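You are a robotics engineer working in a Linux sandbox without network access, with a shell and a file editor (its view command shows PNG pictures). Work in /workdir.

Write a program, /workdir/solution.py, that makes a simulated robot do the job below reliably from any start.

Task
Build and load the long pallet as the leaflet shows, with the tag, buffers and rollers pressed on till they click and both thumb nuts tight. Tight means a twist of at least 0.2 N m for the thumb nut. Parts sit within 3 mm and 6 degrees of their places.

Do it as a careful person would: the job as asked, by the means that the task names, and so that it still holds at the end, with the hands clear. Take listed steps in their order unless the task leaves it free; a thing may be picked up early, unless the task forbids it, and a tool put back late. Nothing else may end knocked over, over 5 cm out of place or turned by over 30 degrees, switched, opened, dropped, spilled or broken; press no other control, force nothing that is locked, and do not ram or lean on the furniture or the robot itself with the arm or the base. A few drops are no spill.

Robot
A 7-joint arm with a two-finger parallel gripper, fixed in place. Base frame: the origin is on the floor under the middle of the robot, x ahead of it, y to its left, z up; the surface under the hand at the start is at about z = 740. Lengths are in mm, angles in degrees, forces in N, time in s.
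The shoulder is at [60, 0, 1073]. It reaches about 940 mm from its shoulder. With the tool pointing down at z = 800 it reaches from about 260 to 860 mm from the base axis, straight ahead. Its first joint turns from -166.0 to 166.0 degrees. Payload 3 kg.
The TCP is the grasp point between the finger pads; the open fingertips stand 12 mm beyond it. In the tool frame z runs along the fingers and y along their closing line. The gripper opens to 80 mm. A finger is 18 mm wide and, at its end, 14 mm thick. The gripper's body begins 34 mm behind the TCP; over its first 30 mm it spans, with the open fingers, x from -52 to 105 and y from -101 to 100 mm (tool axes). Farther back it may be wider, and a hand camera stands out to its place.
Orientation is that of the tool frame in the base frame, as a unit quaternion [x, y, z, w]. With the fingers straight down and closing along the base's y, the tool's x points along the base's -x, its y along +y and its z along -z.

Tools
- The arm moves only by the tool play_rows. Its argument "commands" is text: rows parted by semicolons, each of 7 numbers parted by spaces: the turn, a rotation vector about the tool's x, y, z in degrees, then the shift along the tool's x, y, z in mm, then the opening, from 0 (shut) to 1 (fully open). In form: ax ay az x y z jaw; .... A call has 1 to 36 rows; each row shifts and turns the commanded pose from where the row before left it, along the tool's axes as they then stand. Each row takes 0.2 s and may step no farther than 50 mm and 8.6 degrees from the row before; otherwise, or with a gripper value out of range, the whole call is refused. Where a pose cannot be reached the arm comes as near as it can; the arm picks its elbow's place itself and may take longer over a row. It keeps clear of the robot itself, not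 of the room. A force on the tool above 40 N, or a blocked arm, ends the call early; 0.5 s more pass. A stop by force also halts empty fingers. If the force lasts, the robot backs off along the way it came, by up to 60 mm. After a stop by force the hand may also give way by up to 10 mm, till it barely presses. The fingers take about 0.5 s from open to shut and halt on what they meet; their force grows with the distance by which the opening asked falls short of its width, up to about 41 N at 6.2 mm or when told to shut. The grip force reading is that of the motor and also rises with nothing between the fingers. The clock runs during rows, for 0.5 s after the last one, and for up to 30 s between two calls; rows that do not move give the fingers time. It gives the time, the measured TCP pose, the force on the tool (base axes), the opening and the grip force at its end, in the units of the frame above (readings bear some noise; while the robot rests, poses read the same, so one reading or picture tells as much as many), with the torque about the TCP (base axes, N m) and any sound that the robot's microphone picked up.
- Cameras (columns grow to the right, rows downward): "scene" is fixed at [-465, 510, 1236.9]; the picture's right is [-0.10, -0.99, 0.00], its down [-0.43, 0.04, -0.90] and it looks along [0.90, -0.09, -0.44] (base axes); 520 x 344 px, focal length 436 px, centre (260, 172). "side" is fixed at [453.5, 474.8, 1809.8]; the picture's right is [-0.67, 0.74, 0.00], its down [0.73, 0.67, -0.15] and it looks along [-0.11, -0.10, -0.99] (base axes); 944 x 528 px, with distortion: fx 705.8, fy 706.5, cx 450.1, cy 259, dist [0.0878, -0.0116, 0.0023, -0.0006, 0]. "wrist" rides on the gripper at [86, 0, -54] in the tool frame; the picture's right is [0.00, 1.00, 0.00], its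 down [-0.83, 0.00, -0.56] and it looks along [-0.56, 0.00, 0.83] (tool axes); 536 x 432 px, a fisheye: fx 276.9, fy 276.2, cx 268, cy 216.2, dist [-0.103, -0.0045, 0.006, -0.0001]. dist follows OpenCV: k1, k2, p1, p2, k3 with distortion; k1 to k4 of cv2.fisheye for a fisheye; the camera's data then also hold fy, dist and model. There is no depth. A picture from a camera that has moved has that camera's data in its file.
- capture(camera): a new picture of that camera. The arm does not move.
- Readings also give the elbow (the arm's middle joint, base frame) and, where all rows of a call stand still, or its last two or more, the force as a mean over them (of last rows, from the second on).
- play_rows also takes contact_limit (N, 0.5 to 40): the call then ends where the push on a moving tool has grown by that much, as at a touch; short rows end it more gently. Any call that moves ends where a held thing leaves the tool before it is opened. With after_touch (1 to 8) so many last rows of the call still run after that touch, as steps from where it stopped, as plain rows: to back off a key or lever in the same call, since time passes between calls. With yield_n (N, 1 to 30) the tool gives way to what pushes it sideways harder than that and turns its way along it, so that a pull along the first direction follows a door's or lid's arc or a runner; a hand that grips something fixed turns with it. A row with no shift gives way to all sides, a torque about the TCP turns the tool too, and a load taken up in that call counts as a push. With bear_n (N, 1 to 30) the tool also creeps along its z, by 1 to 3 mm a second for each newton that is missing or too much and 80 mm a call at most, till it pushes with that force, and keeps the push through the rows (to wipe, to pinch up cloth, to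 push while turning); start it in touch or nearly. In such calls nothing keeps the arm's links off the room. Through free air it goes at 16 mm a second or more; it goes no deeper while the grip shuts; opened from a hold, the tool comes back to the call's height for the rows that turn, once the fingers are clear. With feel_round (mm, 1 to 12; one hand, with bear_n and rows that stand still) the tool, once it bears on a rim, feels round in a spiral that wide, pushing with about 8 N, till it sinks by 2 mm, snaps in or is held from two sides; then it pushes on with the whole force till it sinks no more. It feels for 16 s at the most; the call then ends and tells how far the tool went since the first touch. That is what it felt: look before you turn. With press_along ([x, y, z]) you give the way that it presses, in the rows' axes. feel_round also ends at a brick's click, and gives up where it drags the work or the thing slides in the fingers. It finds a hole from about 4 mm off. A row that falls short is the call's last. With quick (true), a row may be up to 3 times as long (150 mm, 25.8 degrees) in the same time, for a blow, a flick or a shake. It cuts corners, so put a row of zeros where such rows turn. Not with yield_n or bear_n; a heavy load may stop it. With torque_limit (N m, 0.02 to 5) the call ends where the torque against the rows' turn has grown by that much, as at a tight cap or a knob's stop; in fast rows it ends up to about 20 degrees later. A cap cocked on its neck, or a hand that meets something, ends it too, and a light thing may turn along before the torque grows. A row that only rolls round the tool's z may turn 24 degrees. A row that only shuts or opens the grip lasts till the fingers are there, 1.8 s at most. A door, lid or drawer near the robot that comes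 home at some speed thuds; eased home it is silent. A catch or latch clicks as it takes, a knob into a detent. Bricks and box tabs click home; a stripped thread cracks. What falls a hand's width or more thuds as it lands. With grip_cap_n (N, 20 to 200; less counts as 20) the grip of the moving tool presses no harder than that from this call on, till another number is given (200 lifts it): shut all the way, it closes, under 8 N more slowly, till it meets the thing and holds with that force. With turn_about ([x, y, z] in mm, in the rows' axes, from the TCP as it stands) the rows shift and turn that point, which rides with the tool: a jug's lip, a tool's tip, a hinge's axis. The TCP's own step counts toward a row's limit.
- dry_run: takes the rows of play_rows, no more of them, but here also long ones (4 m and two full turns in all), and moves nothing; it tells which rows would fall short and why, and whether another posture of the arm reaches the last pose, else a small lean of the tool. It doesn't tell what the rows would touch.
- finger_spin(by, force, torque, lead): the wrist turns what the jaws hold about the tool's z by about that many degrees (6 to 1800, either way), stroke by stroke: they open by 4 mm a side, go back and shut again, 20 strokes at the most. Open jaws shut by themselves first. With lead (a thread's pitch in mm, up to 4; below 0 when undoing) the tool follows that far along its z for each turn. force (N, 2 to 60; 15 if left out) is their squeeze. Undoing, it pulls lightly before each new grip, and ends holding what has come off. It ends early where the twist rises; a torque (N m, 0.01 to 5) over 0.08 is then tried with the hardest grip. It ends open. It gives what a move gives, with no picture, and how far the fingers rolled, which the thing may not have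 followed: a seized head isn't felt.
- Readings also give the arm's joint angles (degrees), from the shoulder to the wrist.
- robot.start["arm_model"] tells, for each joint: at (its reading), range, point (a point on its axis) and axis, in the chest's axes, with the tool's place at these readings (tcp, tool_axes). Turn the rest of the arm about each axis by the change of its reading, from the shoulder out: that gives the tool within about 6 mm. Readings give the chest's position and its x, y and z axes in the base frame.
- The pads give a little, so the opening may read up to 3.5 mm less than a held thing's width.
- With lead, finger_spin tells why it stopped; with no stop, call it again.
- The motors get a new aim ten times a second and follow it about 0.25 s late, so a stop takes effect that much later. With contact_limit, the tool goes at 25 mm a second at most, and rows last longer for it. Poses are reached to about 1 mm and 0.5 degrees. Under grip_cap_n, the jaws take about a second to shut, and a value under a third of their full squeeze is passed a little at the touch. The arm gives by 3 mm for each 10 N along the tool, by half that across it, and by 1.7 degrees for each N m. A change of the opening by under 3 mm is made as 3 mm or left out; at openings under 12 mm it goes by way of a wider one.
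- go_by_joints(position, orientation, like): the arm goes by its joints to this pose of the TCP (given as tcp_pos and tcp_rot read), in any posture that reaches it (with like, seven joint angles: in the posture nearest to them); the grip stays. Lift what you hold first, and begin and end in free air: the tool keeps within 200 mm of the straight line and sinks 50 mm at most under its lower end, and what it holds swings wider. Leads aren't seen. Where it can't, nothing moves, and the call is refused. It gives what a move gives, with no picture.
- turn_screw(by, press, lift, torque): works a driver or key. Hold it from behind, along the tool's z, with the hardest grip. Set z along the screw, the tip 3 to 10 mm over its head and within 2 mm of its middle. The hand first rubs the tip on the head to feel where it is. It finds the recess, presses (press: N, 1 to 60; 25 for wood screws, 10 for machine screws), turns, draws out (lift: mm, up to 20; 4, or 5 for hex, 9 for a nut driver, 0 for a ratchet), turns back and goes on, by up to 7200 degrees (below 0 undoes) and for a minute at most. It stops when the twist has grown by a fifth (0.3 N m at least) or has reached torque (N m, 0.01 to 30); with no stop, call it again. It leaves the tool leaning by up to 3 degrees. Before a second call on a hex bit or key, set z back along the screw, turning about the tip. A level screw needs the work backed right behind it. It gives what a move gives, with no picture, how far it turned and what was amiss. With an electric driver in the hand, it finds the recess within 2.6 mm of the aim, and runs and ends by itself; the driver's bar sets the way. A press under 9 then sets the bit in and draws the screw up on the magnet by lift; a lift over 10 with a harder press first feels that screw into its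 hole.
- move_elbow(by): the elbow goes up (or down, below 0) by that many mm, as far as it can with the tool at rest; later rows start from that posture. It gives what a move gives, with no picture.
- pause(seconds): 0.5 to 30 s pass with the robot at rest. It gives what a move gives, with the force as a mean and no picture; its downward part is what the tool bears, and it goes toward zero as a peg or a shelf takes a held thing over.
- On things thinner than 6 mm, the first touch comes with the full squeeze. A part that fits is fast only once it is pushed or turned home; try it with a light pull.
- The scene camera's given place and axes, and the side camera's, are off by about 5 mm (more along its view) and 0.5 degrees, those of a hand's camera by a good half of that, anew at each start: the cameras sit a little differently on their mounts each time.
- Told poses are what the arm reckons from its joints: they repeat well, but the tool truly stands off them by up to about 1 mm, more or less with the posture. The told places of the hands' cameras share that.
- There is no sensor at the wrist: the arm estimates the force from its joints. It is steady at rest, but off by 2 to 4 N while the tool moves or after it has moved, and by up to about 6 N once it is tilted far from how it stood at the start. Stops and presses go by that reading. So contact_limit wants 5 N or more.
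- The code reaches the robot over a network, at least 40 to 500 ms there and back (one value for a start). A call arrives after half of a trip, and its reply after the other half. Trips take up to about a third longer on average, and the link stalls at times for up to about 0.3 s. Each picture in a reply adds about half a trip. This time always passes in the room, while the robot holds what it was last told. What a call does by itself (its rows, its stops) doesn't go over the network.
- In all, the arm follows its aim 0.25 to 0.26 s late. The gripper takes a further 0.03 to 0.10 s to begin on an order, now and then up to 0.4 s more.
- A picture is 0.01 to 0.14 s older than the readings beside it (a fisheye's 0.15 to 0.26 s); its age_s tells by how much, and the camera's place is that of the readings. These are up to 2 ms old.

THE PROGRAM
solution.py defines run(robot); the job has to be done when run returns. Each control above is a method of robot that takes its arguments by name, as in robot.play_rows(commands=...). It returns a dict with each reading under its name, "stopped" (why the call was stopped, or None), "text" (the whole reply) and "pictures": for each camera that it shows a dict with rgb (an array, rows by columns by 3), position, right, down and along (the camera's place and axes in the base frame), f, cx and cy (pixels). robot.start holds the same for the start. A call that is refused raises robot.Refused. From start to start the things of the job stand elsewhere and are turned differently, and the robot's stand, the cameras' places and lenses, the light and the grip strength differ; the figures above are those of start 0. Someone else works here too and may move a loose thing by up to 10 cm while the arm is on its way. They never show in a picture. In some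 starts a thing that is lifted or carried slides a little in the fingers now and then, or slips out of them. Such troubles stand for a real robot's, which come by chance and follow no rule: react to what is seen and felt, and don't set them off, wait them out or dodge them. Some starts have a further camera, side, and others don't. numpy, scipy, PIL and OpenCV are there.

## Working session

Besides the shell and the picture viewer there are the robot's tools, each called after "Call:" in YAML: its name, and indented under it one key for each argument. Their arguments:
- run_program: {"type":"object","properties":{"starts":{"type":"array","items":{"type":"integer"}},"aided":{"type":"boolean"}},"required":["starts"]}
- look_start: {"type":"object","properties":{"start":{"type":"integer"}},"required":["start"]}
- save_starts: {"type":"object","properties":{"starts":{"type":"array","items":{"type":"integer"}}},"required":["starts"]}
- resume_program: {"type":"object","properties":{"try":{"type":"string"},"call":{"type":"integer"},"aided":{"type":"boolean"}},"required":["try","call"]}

Start 0 reads:
t: 0.0
tcp_pos: [312.3, 353.8, 997.6]
tcp_rot: [0.001, 1.0, 0.0, 0.0]
force: [0.0, 0.0, 0.0]
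wrist_torque: [0.0, 0.0, 0.0]
gripper_width: 80.0
grip_force: 0.0
joint angles: [53.8, -13.7, 0.7, 145.5, 0.2, 48.1, 54.4]
elbow: [61.8, 5.1, 1399.9]
chest position: [-0.0, 0.1, 1073.0]
chest axes: [[1.0, 0.0, 0.0], [0.0, 1.0, 0.0], [0.0, 0.0, 1.0]]
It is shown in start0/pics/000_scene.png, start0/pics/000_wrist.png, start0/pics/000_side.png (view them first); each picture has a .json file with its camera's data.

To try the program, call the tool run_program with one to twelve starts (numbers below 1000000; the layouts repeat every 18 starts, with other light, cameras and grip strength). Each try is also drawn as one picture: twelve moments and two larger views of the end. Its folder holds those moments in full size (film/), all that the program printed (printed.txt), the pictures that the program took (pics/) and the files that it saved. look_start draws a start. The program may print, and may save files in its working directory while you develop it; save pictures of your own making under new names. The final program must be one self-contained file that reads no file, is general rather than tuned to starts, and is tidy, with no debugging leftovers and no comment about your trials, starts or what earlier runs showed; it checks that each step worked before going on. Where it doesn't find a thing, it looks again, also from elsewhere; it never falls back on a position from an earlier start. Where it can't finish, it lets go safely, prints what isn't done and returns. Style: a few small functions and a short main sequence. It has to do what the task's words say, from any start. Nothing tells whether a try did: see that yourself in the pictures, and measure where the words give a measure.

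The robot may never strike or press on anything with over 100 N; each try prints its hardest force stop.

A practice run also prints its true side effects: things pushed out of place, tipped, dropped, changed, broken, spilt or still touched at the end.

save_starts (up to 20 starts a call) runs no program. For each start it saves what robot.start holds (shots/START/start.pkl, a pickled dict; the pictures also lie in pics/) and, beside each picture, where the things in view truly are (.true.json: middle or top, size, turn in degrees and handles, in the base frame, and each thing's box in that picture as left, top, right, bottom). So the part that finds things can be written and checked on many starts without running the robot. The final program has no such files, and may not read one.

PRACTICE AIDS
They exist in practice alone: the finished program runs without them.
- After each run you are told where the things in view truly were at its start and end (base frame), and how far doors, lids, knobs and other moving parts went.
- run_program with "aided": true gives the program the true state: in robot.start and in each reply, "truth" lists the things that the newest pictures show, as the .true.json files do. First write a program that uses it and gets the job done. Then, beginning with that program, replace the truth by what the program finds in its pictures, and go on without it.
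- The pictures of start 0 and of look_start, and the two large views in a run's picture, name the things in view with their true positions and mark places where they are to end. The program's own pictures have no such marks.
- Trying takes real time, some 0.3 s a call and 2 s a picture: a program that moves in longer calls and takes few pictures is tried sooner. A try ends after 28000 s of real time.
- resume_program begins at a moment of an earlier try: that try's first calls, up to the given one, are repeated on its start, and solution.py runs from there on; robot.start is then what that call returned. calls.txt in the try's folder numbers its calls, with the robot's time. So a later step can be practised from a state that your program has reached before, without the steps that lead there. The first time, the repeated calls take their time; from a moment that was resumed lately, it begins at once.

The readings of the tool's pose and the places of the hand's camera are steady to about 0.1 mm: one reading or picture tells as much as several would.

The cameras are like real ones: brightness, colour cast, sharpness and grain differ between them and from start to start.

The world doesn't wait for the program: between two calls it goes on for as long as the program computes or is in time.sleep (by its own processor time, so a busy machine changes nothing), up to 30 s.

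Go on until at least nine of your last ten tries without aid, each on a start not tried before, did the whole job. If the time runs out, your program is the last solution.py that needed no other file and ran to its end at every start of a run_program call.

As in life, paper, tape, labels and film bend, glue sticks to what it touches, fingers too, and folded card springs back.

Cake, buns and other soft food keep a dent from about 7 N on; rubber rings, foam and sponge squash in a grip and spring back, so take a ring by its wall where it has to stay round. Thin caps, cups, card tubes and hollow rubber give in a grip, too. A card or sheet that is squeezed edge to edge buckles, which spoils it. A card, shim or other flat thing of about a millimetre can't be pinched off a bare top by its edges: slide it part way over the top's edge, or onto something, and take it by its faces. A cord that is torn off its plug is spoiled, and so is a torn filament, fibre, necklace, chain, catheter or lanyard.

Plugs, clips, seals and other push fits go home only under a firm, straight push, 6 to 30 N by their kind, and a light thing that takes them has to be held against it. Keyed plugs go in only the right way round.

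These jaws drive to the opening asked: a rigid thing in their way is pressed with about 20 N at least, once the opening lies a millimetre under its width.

```bash
cd /workdir; ls -laR . | head -50; cat start0/pics/*.json
```

```text
.:
total 16
drwxr-xr-x  4 agent agent 4096 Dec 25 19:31 .
drwxr-xr-x 22 root  root  4096 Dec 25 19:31 ..
drwxr-xr-x  2 agent agent 4096 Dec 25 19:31 pics
drwxr-xr-x  3 agent agent 4096 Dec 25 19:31 start0

./pics:
total 8
drwxr-xr-x 2 agent agent 4096 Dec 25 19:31 .
drwxr-xr-x 4 agent agent 4096 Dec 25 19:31 ..

./start0:
total 12
drwxr-xr-x 3 agent agent 4096 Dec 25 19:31 .
drwxr-xr-x 4 agent agent 4096 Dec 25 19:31 ..
drwxr-xr-x 2 agent agent 4096 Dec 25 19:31 pics

./start0/pics:
total 1328
drwxr-xr-x 2 agent agent   4096 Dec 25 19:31 .
drwxr-xr-x 3 agent agent   4096 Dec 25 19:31 ..
-rw-r--r-- 1 agent agent    196 Jan  1  1970 000_scene.json
-rw-r--r-- 1 agent agent 280564 Jan  1  1970 000_scene.png
-rw-r--r-- 1 agent agent    275 Jan  1  1970 000_side.json
-rw-r--r-- 1 agent agent 753588 Jan  1  1970 000_side.png
-rw-r--r-- 1 agent agent    268 Jan  1  1970 000_wrist.json
-rw-r--r-- 1 agent agent 300031 Jan  1  1970 000_wrist.png
{"position": [-465.0, 510.0, 1236.9], "right": [-0.0999, -0.995, 0.0], "down": [-0.434, 0.0436, -0.8999], "along": [0.8954, -0.0899, -0.4361], "f": 435.7, "cx": 260.0, "cy": 172.0, "age_s": 0.085}{"position": [453.5, 474.8, 1809.8], "right": [-0.6725, 0.7401, 0.0], "down": [0.7323, 0.6653, -0.1451], "along": [-0.1074, -0.0976, -0.9894], "f": 705.8, "cx": 450.1, "cy": 259.0, "fy": 706.5, "dist": [0.0878, -0.0116, 0.0023, -0.0006, 0], "model": "radial", "age_s": 0.093}{"position": [225.8, 354.0, 1052.5], "right": [0.0007, 1.0, -0.0013], "down": [0.827, 0.0002, 0.5621], "along": [0.5621, -0.0015, -0.8271], "f": 276.9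, "cx": 268.0, "cy": 216.2, "fy": 276.2, "dist": [-0.103, -0.0045, 0.006, -0.0001], "model": "fisheye", "age_s": 0.18}
```

View /workdir/start0/pics/000_scene.png

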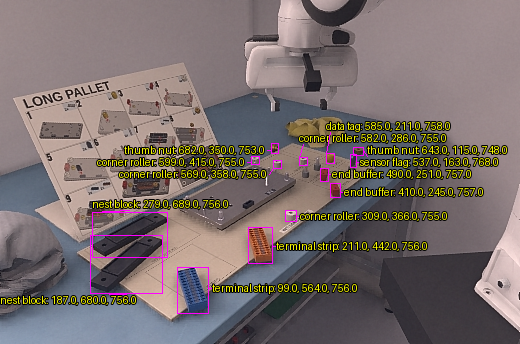

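View /workdir/start0/pics/000_wrist.png

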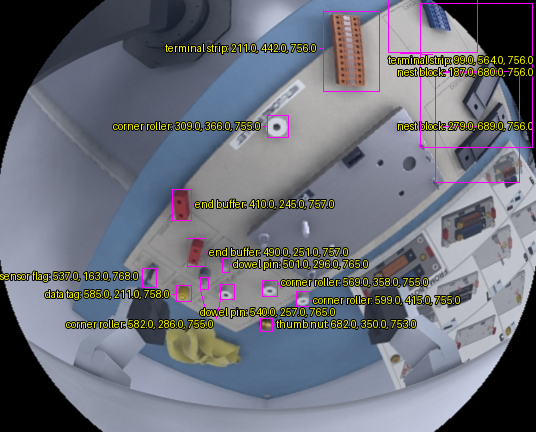

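View /workdir/start0/pics/000_side.png

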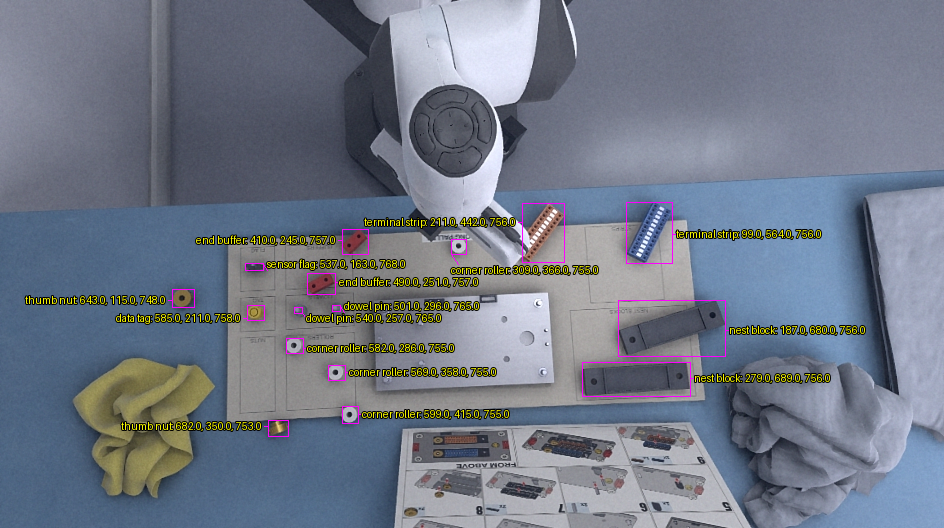

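Call:
save_starts:
  starts: [0,1,2,3,4,5,6,7,8,9,10,11,12,13,14,15,16,17]

```text
shots/0: start.pkl, pics/000_scene.true.json, pics/000_wrist.true.json, pics/000_side.true.json
shots/1: start.pkl, pics/000_scene.true.json, pics/000_wrist.true.json, pics/000_side.true.json
shots/2: start.pkl, pics/000_scene.true.json, pics/000_wrist.true.json, pics/000_side.true.json
shots/3: start.pkl, pics/000_scene.true.json, pics/000_wrist.true.json, pics/000_side.true.json
shots/4: start.pkl, pics/000_scene.true.json, pics/000_wrist.true.json, pics/000_side.true.json
shots/5: start.pkl, pics/000_scene.true.json, pics/000_wrist.true.json, pics/000_side.true.json
shots/6: start.pkl, pics/000_scene.true.json, pics/000_wrist.true.json, pics/000_side.true.json
shots/7: start.pkl, pics/000_scene.true.json, pics/000_wrist.true.json, pics/000_side.true.json
shots/8: start.pkl, pics/000_scene.true.json, pics/000_wrist.true.json, pics/000_side.true.json
shots/9: start.pkl, pics/000_scene.true.json, pics/000_wrist.true.json, pics/000_side.true.json
shots/10: start.pkl, pics/000_scene.true.json, pics/000_wrist.true.json, pics/000_side.true.json
shots/11: start.pkl, pics/000_scene.true.json, pics/000_wrist.true.json, pics/000_side.true.json
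shots/12: start.pkl, pics/000_scene.true.json, pics/000_wrist.true.json, pics/000_side.true.json
shots/13: start.pkl, pics/000_scene.true.json, pics/000_wrist.true.json, pics/000_side.true.json
shots/14: start.pkl, pics/000_scene.true.json, pics/000_wrist.true.json, pics/000_side.true.json
shots/15: start.pkl, pics/000_scene.true.json, pics/000_wrist.true.json, pics/000_side.true.json
shots/16: start.pkl, pics/000_scene.true.json, pics/000_wrist.true.json, pics/000_side.true.json
shots/17: start.pkl, pics/000_scene.true.json, pics/000_wrist.true.json, pics/000_side.true.json
```

```bash
cd /workdir; ls -R shots | head -40; nproc; free -g; python3 -c "import cv2,scipy,numpy,sys;print(cv2.__version__,scipy.__version__,numpy.__version__,sys.version)"; pip list 2>/dev/null
```

```text
shots:
0
1
10
11
12
13
14
15
16
17
2
3
4
5
6
7
8
9

shots/0:
pics
start.pkl

shots/0/pics:
000_scene.json
000_scene.png
000_scene.true.json
000_side.json
000_side.png
000_side.true.json
000_wrist.json
000_wrist.png
000_wrist.true.json

shots/1:
pics
start.pkl

shots/1/pics:
2
               total        used        free      shared  buff/cache   available
Mem:               3           0           3           0           0           3
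Swap:              0           0           0
4.12.0 1.16.1 2.3.5 3.13.15 (main, Aug  5 2026, 12:25:43) [GCC 15.3.0]
```

```bash
cd /workdir; python3 -c "
import json,pickle
for c in ['side','wrist']:
    d=json.load(open(f'shots/0/pics/000_{c}.true.json'))
    print(type(d))
    if isinstance(d,dict):
        for k,v in d.items():
            if isinstance(v,list):
                print(k)
                for x in v: print('  ',x)
            else: print(k,v)
    else:
        for x in d: print(x)
s=pickle.load(open('shots/0/start.pkl','rb'))
for k,v in s.items():
    if k!='pictures': print(k,v)
    else:
        for c,p in v.items(): print(c,{a:(b if a!='rgb' else b.shape) for a,b in p.items()})
"; which gcc g++ cc clang; python3 -m pip list 2>/dev/null; ls $(python3 -c "import numpy,os;print(os.path.dirname(os.path.dirname(numpy.__file__)))")
```

```text
<class 'dict'>
time_s 0.0
things
   {'name': 'dowel pin', 'centre': [501.0, 296.0, 765.0], 'size': [8.0, 8.0, 34.0], 'yaw': -45.0, 'tilt': 0, 'foot_top_z': [748.0, 782.0], 'box': [332, 305, 340, 311]}
   {'name': 'nest block', 'centre': [279.0, 689.0, 756.0], 'size': [150.0, 38.0, 16.0], 'yaw': -44.0, 'tilt': 0, 'foot_top_z': [748.0, 764.0], 'box': [582, 362, 690, 396]}
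   {'name': 'terminal strip', 'centre': [211.0, 442.0, 756.0], 'size': [88.0, 30.0, 16.0], 'yaw': 5.0, 'tilt': 0, 'foot_top_z': [748.0, 764.0], 'box': [522, 203, 564, 262]}
   {'name': 'dowel pin', 'centre': [540.0, 257.0, 765.0], 'size': [8.0, 8.0, 34.0], 'yaw': -45.0, 'tilt': 0, 'foot_top_z': [748.0, 782.0], 'box': [294, 307, 302, 313]}
   {'name': 'nest block', 'centre': [187.0, 680.0, 756.0], 'size': [150.0, 38.0, 16.0], 'yaw': -30.0, 'tilt': 0, 'foot_top_z': [748.0, 764.0], 'box': [618, 300, 725, 356]}
   {'name': 'terminal strip', 'centre': [99.0, 564.0, 756.0], 'size': [88.0, 30.0, 16.0], 'yaw': 15.0, 'tilt': 0, 'foot_top_z': [748.0, 764.0], 'box': [626, 202, 672, 263]}
   {'name': 'sensor flag', 'centre': [537.0, 163.0, 768.0], 'size': [19.0, 5.0, 40.0], 'yaw': -45.0, 'tilt': 0, 'foot_top_z': [748.0, 787.0], 'box': [245, 263, 263, 270]}
   {'name': 'corner roller', 'centre': [309.0, 366.0, 755.0], 'size': [22.0, 22.0, 14.0], 'yaw': -7.0, 'tilt': 0, 'foot_top_z': [748.0, 762.0], 'box': [451, 239, 466, 254]}
   {'name': 'corner roller', 'centre': [569.0, 358.0, 755.0], 'size': [22.0, 22.0, 14.0], 'yaw': 57.0, 'tilt': 0, 'foot_top_z': [748.0, 762.0], 'box': [328, 365, 345, 380]}
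   {'name': 'corner roller', 'centre': [582.0, 286.0, 755.0], 'size': [22.0, 22.0, 14.0], 'yaw': 52.0, 'tilt': 0, 'foot_top_z': [748.0, 762.0], 'box': [286, 338, 303, 353]}
   {'name': 'corner roller', 'centre': [599.0, 415.0, 755.0], 'size': [22.0, 22.0, 14.0], 'yaw': -26.0, 'tilt': 0, 'foot_top_z': [748.0, 762.0], 'box': [342, 406, 358, 423]}
   {'name': 'end buffer', 'centre': [410.0, 245.0, 757.0], 'size': [16.0, 36.0, 18.0], 'yaw': 87.0, 'tilt': 0, 'foot_top_z': [748.0, 766.0], 'box': [342, 229, 368, 254]}
   {'name': 'thumb nut', 'centre': [682.0, 350.0, 753.0], 'size': [26.0, 26.0, 16.0], 'yaw': 153.0, 'tilt': 90, 'foot_top_z': [737.0, 768.0], 'box': [268, 420, 288, 436]}
   {'name': 'end buffer', 'centre': [490.0, 251.0, 757.0], 'size': [16.0, 36.0, 18.0], 'yaw': 70.0, 'tilt': 0, 'foot_top_z': [748.0, 766.0], 'box': [307, 273, 335, 294]}
   {'name': 'thumb nut', 'centre': [643.0, 115.0, 748.0], 'size': [26.0, 26.0, 16.0], 'yaw': -28.0, 'tilt': 0, 'foot_top_z': [740.0, 756.0], 'box': [172, 289, 194, 307]}
   {'name': 'data tag', 'centre': [585.0, 211.0, 758.0], 'size': [20.0, 20.0, 21.0], 'yaw': -45.0, 'tilt': 0, 'foot_top_z': [748.0, 769.0], 'box': [247, 305, 264, 320]}
<class 'dict'>
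time_s 0.0
things
   {'name': 'dowel pin', 'centre': [501.0, 296.0, 765.0], 'size': [8.0, 8.0, 34.0], 'yaw': -45.0, 'tilt': 0, 'foot_top_z': [748.0, 782.0], 'box': [222, 258, 229, 272]}
   {'name': 'nest block', 'centre': [279.0, 689.0, 756.0], 'size': [150.0, 38.0, 16.0], 'yaw': -44.0, 'tilt': 0, 'foot_top_z': [748.0, 764.0], 'box': [435, 71, 519, 182]}
   {'name': 'terminal strip', 'centre': [211.0, 442.0, 756.0], 'size': [88.0, 30.0, 16.0], 'yaw': 5.0, 'tilt': 0, 'foot_top_z': [748.0, 764.0], 'box': [323, 11, 379, 91]}
   {'name': 'dowel pin', 'centre': [540.0, 257.0, 765.0], 'size': [8.0, 8.0, 34.0], 'yaw': -45.0, 'tilt': 0, 'foot_top_z': [748.0, 782.0], 'box': [200, 277, 208, 289]}
   {'name': 'nest block', 'centre': [187.0, 680.0, 756.0], 'size': [150.0, 38.0, 16.0], 'yaw': -30.0, 'tilt': 0, 'foot_top_z': [748.0, 764.0], 'box': [420, 3, 532, 147]}
   {'name': 'terminal strip', 'centre': [99.0, 564.0, 756.0], 'size': [88.0, 30.0, 16.0], 'yaw': 15.0, 'tilt': 0, 'foot_top_z': [748.0, 764.0], 'box': [388, -37, 477, 52]}
   {'name': 'sensor flag', 'centre': [537.0, 163.0, 768.0], 'size': [19.0, 5.0, 40.0], 'yaw': -45.0, 'tilt': 0, 'foot_top_z': [748.0, 787.0], 'box': [142, 268, 156, 287]}
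   {'name': 'corner roller', 'centre': [309.0, 366.0, 755.0], 'size': [22.0, 22.0, 14.0], 'yaw': -7.0, 'tilt': 0, 'foot_top_z': [748.0, 762.0], 'box': [267, 115, 288, 137]}
   {'name': 'corner roller', 'centre': [569.0, 358.0, 755.0], 'size': [22.0, 22.0, 14.0], 'yaw': 57.0, 'tilt': 0, 'foot_top_z': [748.0, 762.0], 'box': [262, 280, 277, 296]}
   {'name': 'corner roller', 'centre': [582.0, 286.0, 755.0], 'size': [22.0, 22.0, 14.0], 'yaw': 52.0, 'tilt': 0, 'foot_top_z': [748.0, 762.0], 'box': [220, 284, 234, 299]}
   {'name': 'corner roller', 'centre': [599.0, 415.0, 755.0], 'size': [22.0, 22.0, 14.0], 'yaw': -26.0, 'tilt': 0, 'foot_top_z': [748.0, 762.0], 'box': [296, 291, 309, 306]}
   {'name': 'end buffer', 'centre': [410.0, 245.0, 757.0], 'size': [16.0, 36.0, 18.0], 'yaw': 87.0, 'tilt': 0, 'foot_top_z': [748.0, 766.0], 'box': [172, 189, 191, 220]}
   {'name': 'thumb nut', 'centre': [682.0, 350.0, 753.0], 'size': [26.0, 26.0, 16.0], 'yaw': 153.0, 'tilt': 90, 'foot_top_z': [737.0, 768.0], 'box': [260, 318, 272, 331]}
   {'name': 'end buffer', 'centre': [490.0, 251.0, 757.0], 'size': [16.0, 36.0, 18.0], 'yaw': 70.0, 'tilt': 0, 'foot_top_z': [748.0, 766.0], 'box': [187, 238, 205, 266]}
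   {'name': 'thumb nut', 'centre': [643.0, 115.0, 748.0], 'size': [26.0, 26.0, 16.0], 'yaw': -28.0, 'tilt': 0, 'foot_top_z': [740.0, 756.0]}
   {'name': 'data tag', 'centre': [585.0, 211.0, 758.0], 'size': [20.0, 20.0, 21.0], 'yaw': -45.0, 'tilt': 0, 'foot_top_z': [748.0, 769.0], 'box': [176, 285, 191, 301]}
stopped None
text t: 0.0
tcp_pos: [312.3, 353.8, 997.6]
tcp_rot: [0.001, 1.0, 0.0, 0.0]
force: [0.0, 0.0, 0.0]
wrist_torque: [0.0, 0.0, 0.0]
gripper_width: 80.0
grip_force: 0.0
joint angles: [53.8, -13.7, 0.7, 145.5, 0.2, 48.1, 54.4]
elbow: [61.8, 5.1, 1399.9]
chest position: [-0.0, 0.1, 1073.0]
chest axes: [[1.0, 0.0, 0.0], [0.0, 1.0, 0.0], [0.0, 0.0, 1.0]]
t 0.0
tcp_pos [312.3, 353.8, 997.6]
tcp_rot [0.001, 1.0, 0.0, 0.0]
force [0.0, 0.0, 0.0]
wrist_torque [0.0, 0.0, 0.0]
gripper_width 80.0
grip_force 0.0
joint angles [53.8, -13.7, 0.7, 145.5, 0.2, 48.1, 54.4]
elbow [61.8, 5.1, 1399.9]
chest position [-0.0, 0.1, 1073.0]
chest axes [[1.0, 0.0, 0.0], [0.0, 1.0, 0.0], [0.0, 0.0, 1.0]]
scene {'position': array([-465. ,  510. , 1236.9]), 'right': array([-0.0999, -0.995 ,  0.    ]), 'down': array([-0.434 ,  0.0436, -0.8999]), 'along': array([ 0.8954, -0.0899, -0.4361]), 'f': 435.7, 'cx': 260.0, 'cy': 172.0, 'age_s': 0.085, 'rgb': (344, 520, 3)}
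wrist {'position': array([ 225.8,  354. , 1052.5]), 'right': array([ 7.0e-04,  1.0e+00, -1.3e-03]), 'down': array([8.270e-01, 2.000e-04, 5.621e-01]), 'along': array([ 0.5621, -0.0015, -0.8271]), 'f': 276.9, 'cx': 268.0, 'cy': 216.2, 'fy': 276.2, 'dist': array([-1.03e-01, -4.50e-03,  6.00e-03, -1.00e-04]), 'model': 'fisheye', 'age_s': 0.18, 'rgb': (432, 536, 3)}
side {'position': array([ 453.5,  474.8, 1809.8]), 'right': array([-0.6725,  0.7401,  0.    ]), 'down': array([ 0.7323,  0.6653, -0.1451]), 'along': array([-0.1074, -0.0976, -0.9894]), 'f': 705.8, 'cx': 450.1, 'cy': 259.0, 'fy': 706.5, 'dist': array([ 0.0878, -0.0116,  0.0023, -0.0006,  0.    ]), 'model': 'radial', 'age_s': 0.093, 'rgb': (528, 944, 3)}
arm_model {'at': [53.83, -13.66, 0.7, 145.55, 0.23, 48.1, 54.42], 'range': [[-164.0, 164.0], [-99.0, 99.0], [-164.0, 164.0], [6.0, 174.0], [-164.0, 164.0], [-33.0, 179.0], [-209.0, 119.0]], 'point': [[60.0, 0.0, 0.0], [60.0, 0.0, 0.0], [16.0, -60.2, 307.1], [62.5, 5.1, 326.5], [260.9, 282.3, 131.6], [260.9, 282.3, 131.6], [312.2, 353.9, 24.6]], 'axis': [[0.0, 0.0, 1.0], [-0.8073, 0.5901, 0.0], [-0.1394, -0.1907, 0.9717], [-0.8142, 0.5806, -0.0029], [0.4338, 0.6051, -0.6676], [-0.8127, 0.5827, 0.0001], [0.0001, 0.0003, -1.0]], 'slides': [False, False, False, False, False, False, False], 'tcp': [312.2, 353.9, -75.4], 'tool_axes': [[-1.0, 0.001, -0.0001], [0.001, 1.0, 0.0003], [0.0001, 0.0003, -1.0]]}
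OpenGL
PIL
__pycache__
absl
absl_py-2.2.2.dist-info
etils
etils-1.12.0.dist-info
fsspec
fsspec-2024.12.0.dist-info
glfw
glfw-2.10.0.dist-info
importlib_resources
importlib_resources-6.4.4.dist-info
mujoco
mujoco-3.10.0.dist-info
mujoco.libs
numpy
numpy-2.3.5.dist-info
numpy.libs
pillow-12.3.0.dist-info
pillow.libs
pyopengl-3.1.10.dist-info
scipy
scipy-1.16.1.dist-info
scipy.libs
typing_extensions-4.15.0.dist-info
typing_extensions.py
zipp
zipp-3.21.0.dist-infowhich: no gcc in (/usr/local/sbin:/usr/local/bin:/usr/sbin:/usr/bin:/sbin:/bin)
which: no g++ in (/usr/local/sbin:/usr/local/bin:/usr/sbin:/usr/bin:/sbin:/bin)
which: no cc in (/usr/local/sbin:/usr/local/bin:/usr/sbin:/usr/bin:/sbin:/bin)
which: no clang in (/usr/local/sbin:/usr/local/bin:/usr/sbin:/usr/bin:/sbin:/bin)
```

View /workdir/shots/0/pics/000_side.png

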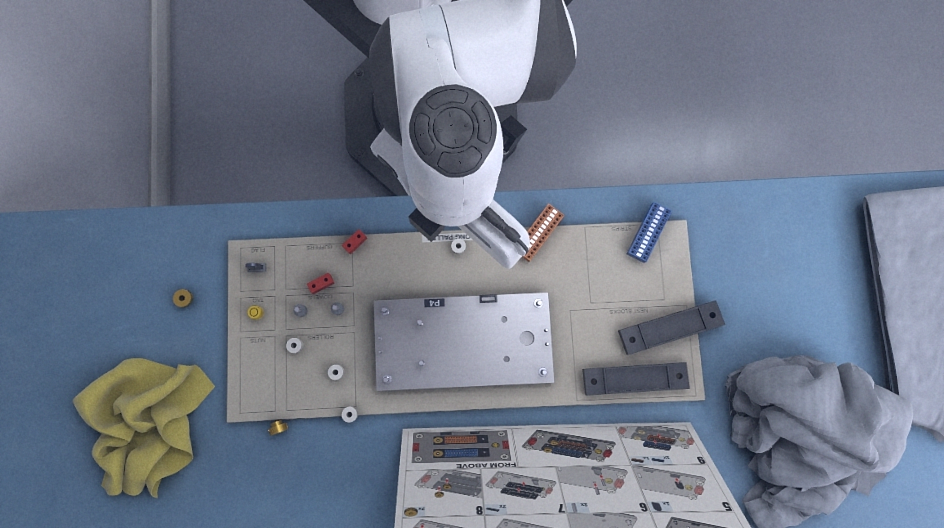

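```bash
cd /workdir; mkdir -p tmp; python3 -c "
import cv2,numpy as np
for k in range(3):
    ims=[cv2.imread(f'shots/{i}/pics/000_side.png') for i in range(6*k,6*k+6)]
    print([i.shape for i in ims])
    ims=[cv2.resize(i,(944,528)) for i in ims]
    cv2.imwrite(f'tmp/side{k}.png',np.vstack([np.hstack(ims[j:j+2]) for j in (0,2,4)]))
"
python3 -c "
import pickle
for i in range(18):
    s=pickle.load(open(f'/workdir/shots/{i}/start.pkl','rb'))
    print(i,s['tcp_pos'],s['tcp_rot'],s['joint angles'],s['chest position'],[(c,p['rgb'].shape,p['f'],p['position'].tolist()) for c,p in s['pictures'].items()])
"
```

```text
[(528, 944, 3), (528, 944, 3), (528, 944, 3), (528, 944, 3), (528, 944, 3), (528, 944, 3)]
[(528, 944, 3), (528, 944, 3), (528, 944, 3), (528, 944, 3), (528, 944, 3), (528, 944, 3)]
[(528, 944, 3), (528, 944, 3), (528, 944, 3), (528, 944, 3), (528, 944, 3), (528, 944, 3)]
0 [312.3, 353.8, 997.6] [0.001, 1.0, 0.0, 0.0] [53.8, -13.7, 0.7, 145.5, 0.2, 48.1, 54.4] [-0.0, 0.1, 1073.0] [('scene', (344, 520, 3), 435.7, [-465.0, 510.0, 1236.9]), ('wrist', (432, 536, 3), 276.9, [225.8, 354.0, 1052.5]), ('side', (528, 944, 3), 705.8, [453.5, 474.8, 1809.8])]
1 [391.7, 300.5, 1055.1] [0.0, 1.0, 0.0, 0.0] [42.1, -16.1, 0.0, 138.7, 0.0, 57.4, 42.1] [0.0, 0.1, 1072.9] [('scene', (344, 520, 3), 424.1, [-438.9, 450.5, 1205.3]), ('wrist', (432, 536, 3), 276.9, [305.2, 300.3, 1109.8]), ('side', (528, 944, 3), 605.9, [451.6, 669.8, 1750.9])]
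2 [189.9, 376.0, 1093.8] [0.001, 1.0, 0.0, 0.001] [69.9, -27.4, 1.0, 142.9, 0.4, 64.5, 70.6] [0.2, -0.0, 1072.9] [('scene', (344, 520, 3), 425.8, [-481.1, 507.6, 1188.3]), ('wrist', (432, 536, 3), 276.9, [103.6, 376.2, 1148.9]), ('side', (528, 944, 3), 705.8, [97.1, 307.6, 1736.2])]
3 [135.3, 506.8, 997.8] [0.0, 1.0, 0.0, 0.0] [80.7, -0.8, 0.8, 131.1, 0.0, 49.7, 81.5] [-0.1, -0.1, 1072.9] [('scene', (344, 520, 3), 435.4, [-520.8, 540.1, 1257.4]), ('wrist', (432, 536, 3), 276.9, [49.3, 506.9, 1052.8]), ('side', (528, 944, 3), 696.5, [36.8, 330.5, 1762.1])]
4 [328.7, 453.3, 1096.8] [-0.002, 1.0, -0.001, 0.0] [59.2, -4.5, 0.1, 120.0, 0.0, 64.7, 59.2] [-0.1, -0.2, 1073.0] [('scene', (344, 520, 3), 472.6, [-490.1, 709.3, 1147.1]), ('wrist', (432, 536, 3), 276.9, [242.4, 453.2, 1151.8]), ('side', (528, 944, 3), 508.8, [413.5, 532.9, 1803.5])]
5 [420.6, 270.0, 997.8] [0.0, 1.0, 0.0, 0.0] [36.7, -10.9, 0.1, 142.7, 0.0, 48.3, 36.8] [-0.1, 0.0, 1072.8] [('scene', (344, 520, 3), 453.7, [-429.3, 703.8, 1076.3]), ('wrist', (432, 536, 3), 276.9, [334.3, 270.3, 1053.0]), ('side', (528, 944, 3), 589.6, [472.9, 515.8, 1803.8])]
6 [412.2, 332.2, 1073.0] [0.0, 1.0, 0.0, 0.0] [43.3, -10.8, 0.0, 130.6, 0.0, 60.3, 43.4] [0.3, -0.1, 1073.2] [('scene', (344, 520, 3), 446.9, [-453.4, 790.9, 1214.9]), ('wrist', (432, 536, 3), 276.9, [325.7, 332.1, 1127.9]), ('side', (528, 944, 3), 624.3, [-11.5, 499.5, 1763.1])]
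7 [363.5, 321.4, 1056.0] [0.0, 1.0, -0.001, 0.0] [46.5, -17.1, 0.1, 139.5, 0.0, 57.6, 46.6] [0.1, 0.0, 1073.0] [('scene', (344, 520, 3), 439.7, [-579.3, 758.8, 1088.6]), ('wrist', (432, 536, 3), 276.9, [277.3, 321.1, 1111.0]), ('side', (528, 944, 3), 703.6, [93.4, 674.2, 2115.7])]
8 [75.2, 400.9, 1086.6] [0.0, 1.0, 0.001, -0.001] [70.6, -27.6, 15.7, 143.2, 8.1, 63.7, 80.9] [0.0, -0.0, 1073.0] [('scene', (344, 520, 3), 447.7, [-493.1, 593.3, 1117.2]), ('wrist', (432, 536, 3), 276.9, [-10.9, 400.6, 1141.6]), ('side', (528, 944, 3), 705.8, [93.6, 290.0, 1734.2])]
9 [413.6, 331.0, 1064.6] [0.0, 1.0, 0.0, 0.0] [43.1, -10.3, 0.0, 131.3, 0.0, 59.0, 43.1] [0.2, 0.0, 1073.0] [('scene', (344, 520, 3), 419.2, [-299.1, 764.5, 1204.7]), ('wrist', (432, 536, 3), 276.9, [327.1, 331.2, 1119.8]), ('side', (528, 944, 3), 572.3, [148.3, 533.3, 1739.0])]
10 [553.5, 55.9, 1005.3] [0.0, 1.0, 0.0, 0.0] [5.6, -3.9, 0.9, 133.6, 0.1, 50.4, 6.4] [0.1, -0.1, 1072.9] [('scene', (344, 520, 3), 472.6, [-538.3, 489.5, 1064.0]), ('wrist', (432, 536, 3), 276.9, [467.7, 55.9, 1060.2]), ('side', (528, 944, 3), 672.6, [277.9, 279.1, 1829.6])]
11 [406.6, 176.7, 1053.3] [0.0, 1.0, 0.0, 0.0] [24.6, -26.8, 2.3, 148.5, 1.2, 58.3, 26.0] [-0.0, -0.1, 1073.1] [('scene', (344, 520, 3), 472.6, [-427.3, 394.5, 1191.2]), ('wrist', (432, 536, 3), 276.9, [320.3, 176.9, 1108.4]), ('side', (528, 944, 3), 512.9, [410.8, 149.1, 1770.5])]
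12 [433.0, 217.7, 1061.4] [0.0, 1.0, 0.0, -0.001] [28.5, -19.3, 1.7, 140.7, 0.7, 58.6, 29.7] [-0.0, -0.1, 1073.0] [('scene', (344, 520, 3), 472.6, [-379.2, 582.8, 1094.0]), ('wrist', (432, 536, 3), 276.9, [346.9, 217.8, 1116.7]), ('side', (528, 944, 3), 664.4, [555.7, 22.9, 1735.1])]
13 [392.6, 119.9, 1085.2] [-0.001, 1.0, 0.0, 0.0] [20.3, -35.8, -0.4, 150.5, -0.3, 65.3, 20.0] [-0.1, -0.1, 1072.9] [('scene', (344, 520, 3), 472.6, [-406.6, 640.3, 1117.8]), ('wrist', (432, 536, 3), 276.9, [306.4, 119.5, 1140.4]), ('side', (528, 944, 3), 705.8, [323.5, 300.8, 1780.0])]
14 [408.8, 301.2, 1085.4] [0.0, 1.0, 0.0, 0.0] [39.3, -15.5, 1.4, 133.4, 0.4, 62.1, 40.4] [0.0, 0.0, 1073.0] [('scene', (344, 520, 3), 467.3, [-439.5, 787.1, 1080.5]), ('wrist', (432, 536, 3), 276.9, [322.8, 301.1, 1140.5]), ('side', (528, 944, 3), 705.8, [330.9, 287.7, 1786.5])]
15 [380.4, 410.7, 1014.9] [-0.001, 1.0, 0.0, 0.0] [51.7, -0.8, 0.3, 128.3, 0.0, 52.5, 51.9] [0.0, 0.0, 1073.0] [('scene', (344, 520, 3), 445.6, [-374.6, 623.7, 1066.6]), ('wrist', (432, 536, 3), 276.9, [294.1, 410.7, 1069.9]), ('side', (528, 944, 3), 705.8, [301.7, 213.1, 1732.6])]
16 [536.4, -59.4, 999.4] [0.001, 1.0, 0.001, 0.0] [19.8, -6.9, -26.7, 137.1, -4.0, 49.1, -4.0] [0.0, 0.1, 1073.0] [('scene', (344, 520, 3), 472.6, [-592.5, 771.9, 1081.8]), ('wrist', (432, 536, 3), 276.9, [450.5, -59.4, 1054.4]), ('side', (528, 944, 3), 705.8, [-45.6, 322.6, 1842.8])]
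17 [172.8, 358.5, 1020.3] [0.0, 1.0, 0.0, 0.0] [71.9, -26.7, 0.7, 153.7, 0.4, 53.1, 72.2] [0.0, -0.0, 1073.0] [('scene', (344, 520, 3), 472.6, [-381.6, 683.6, 1154.0]), ('wrist', (432, 536, 3), 276.9, [86.7, 358.6, 1075.5]), ('side', (528, 944, 3), 681.6, [289.7, 350.5, 1813.0])]
```

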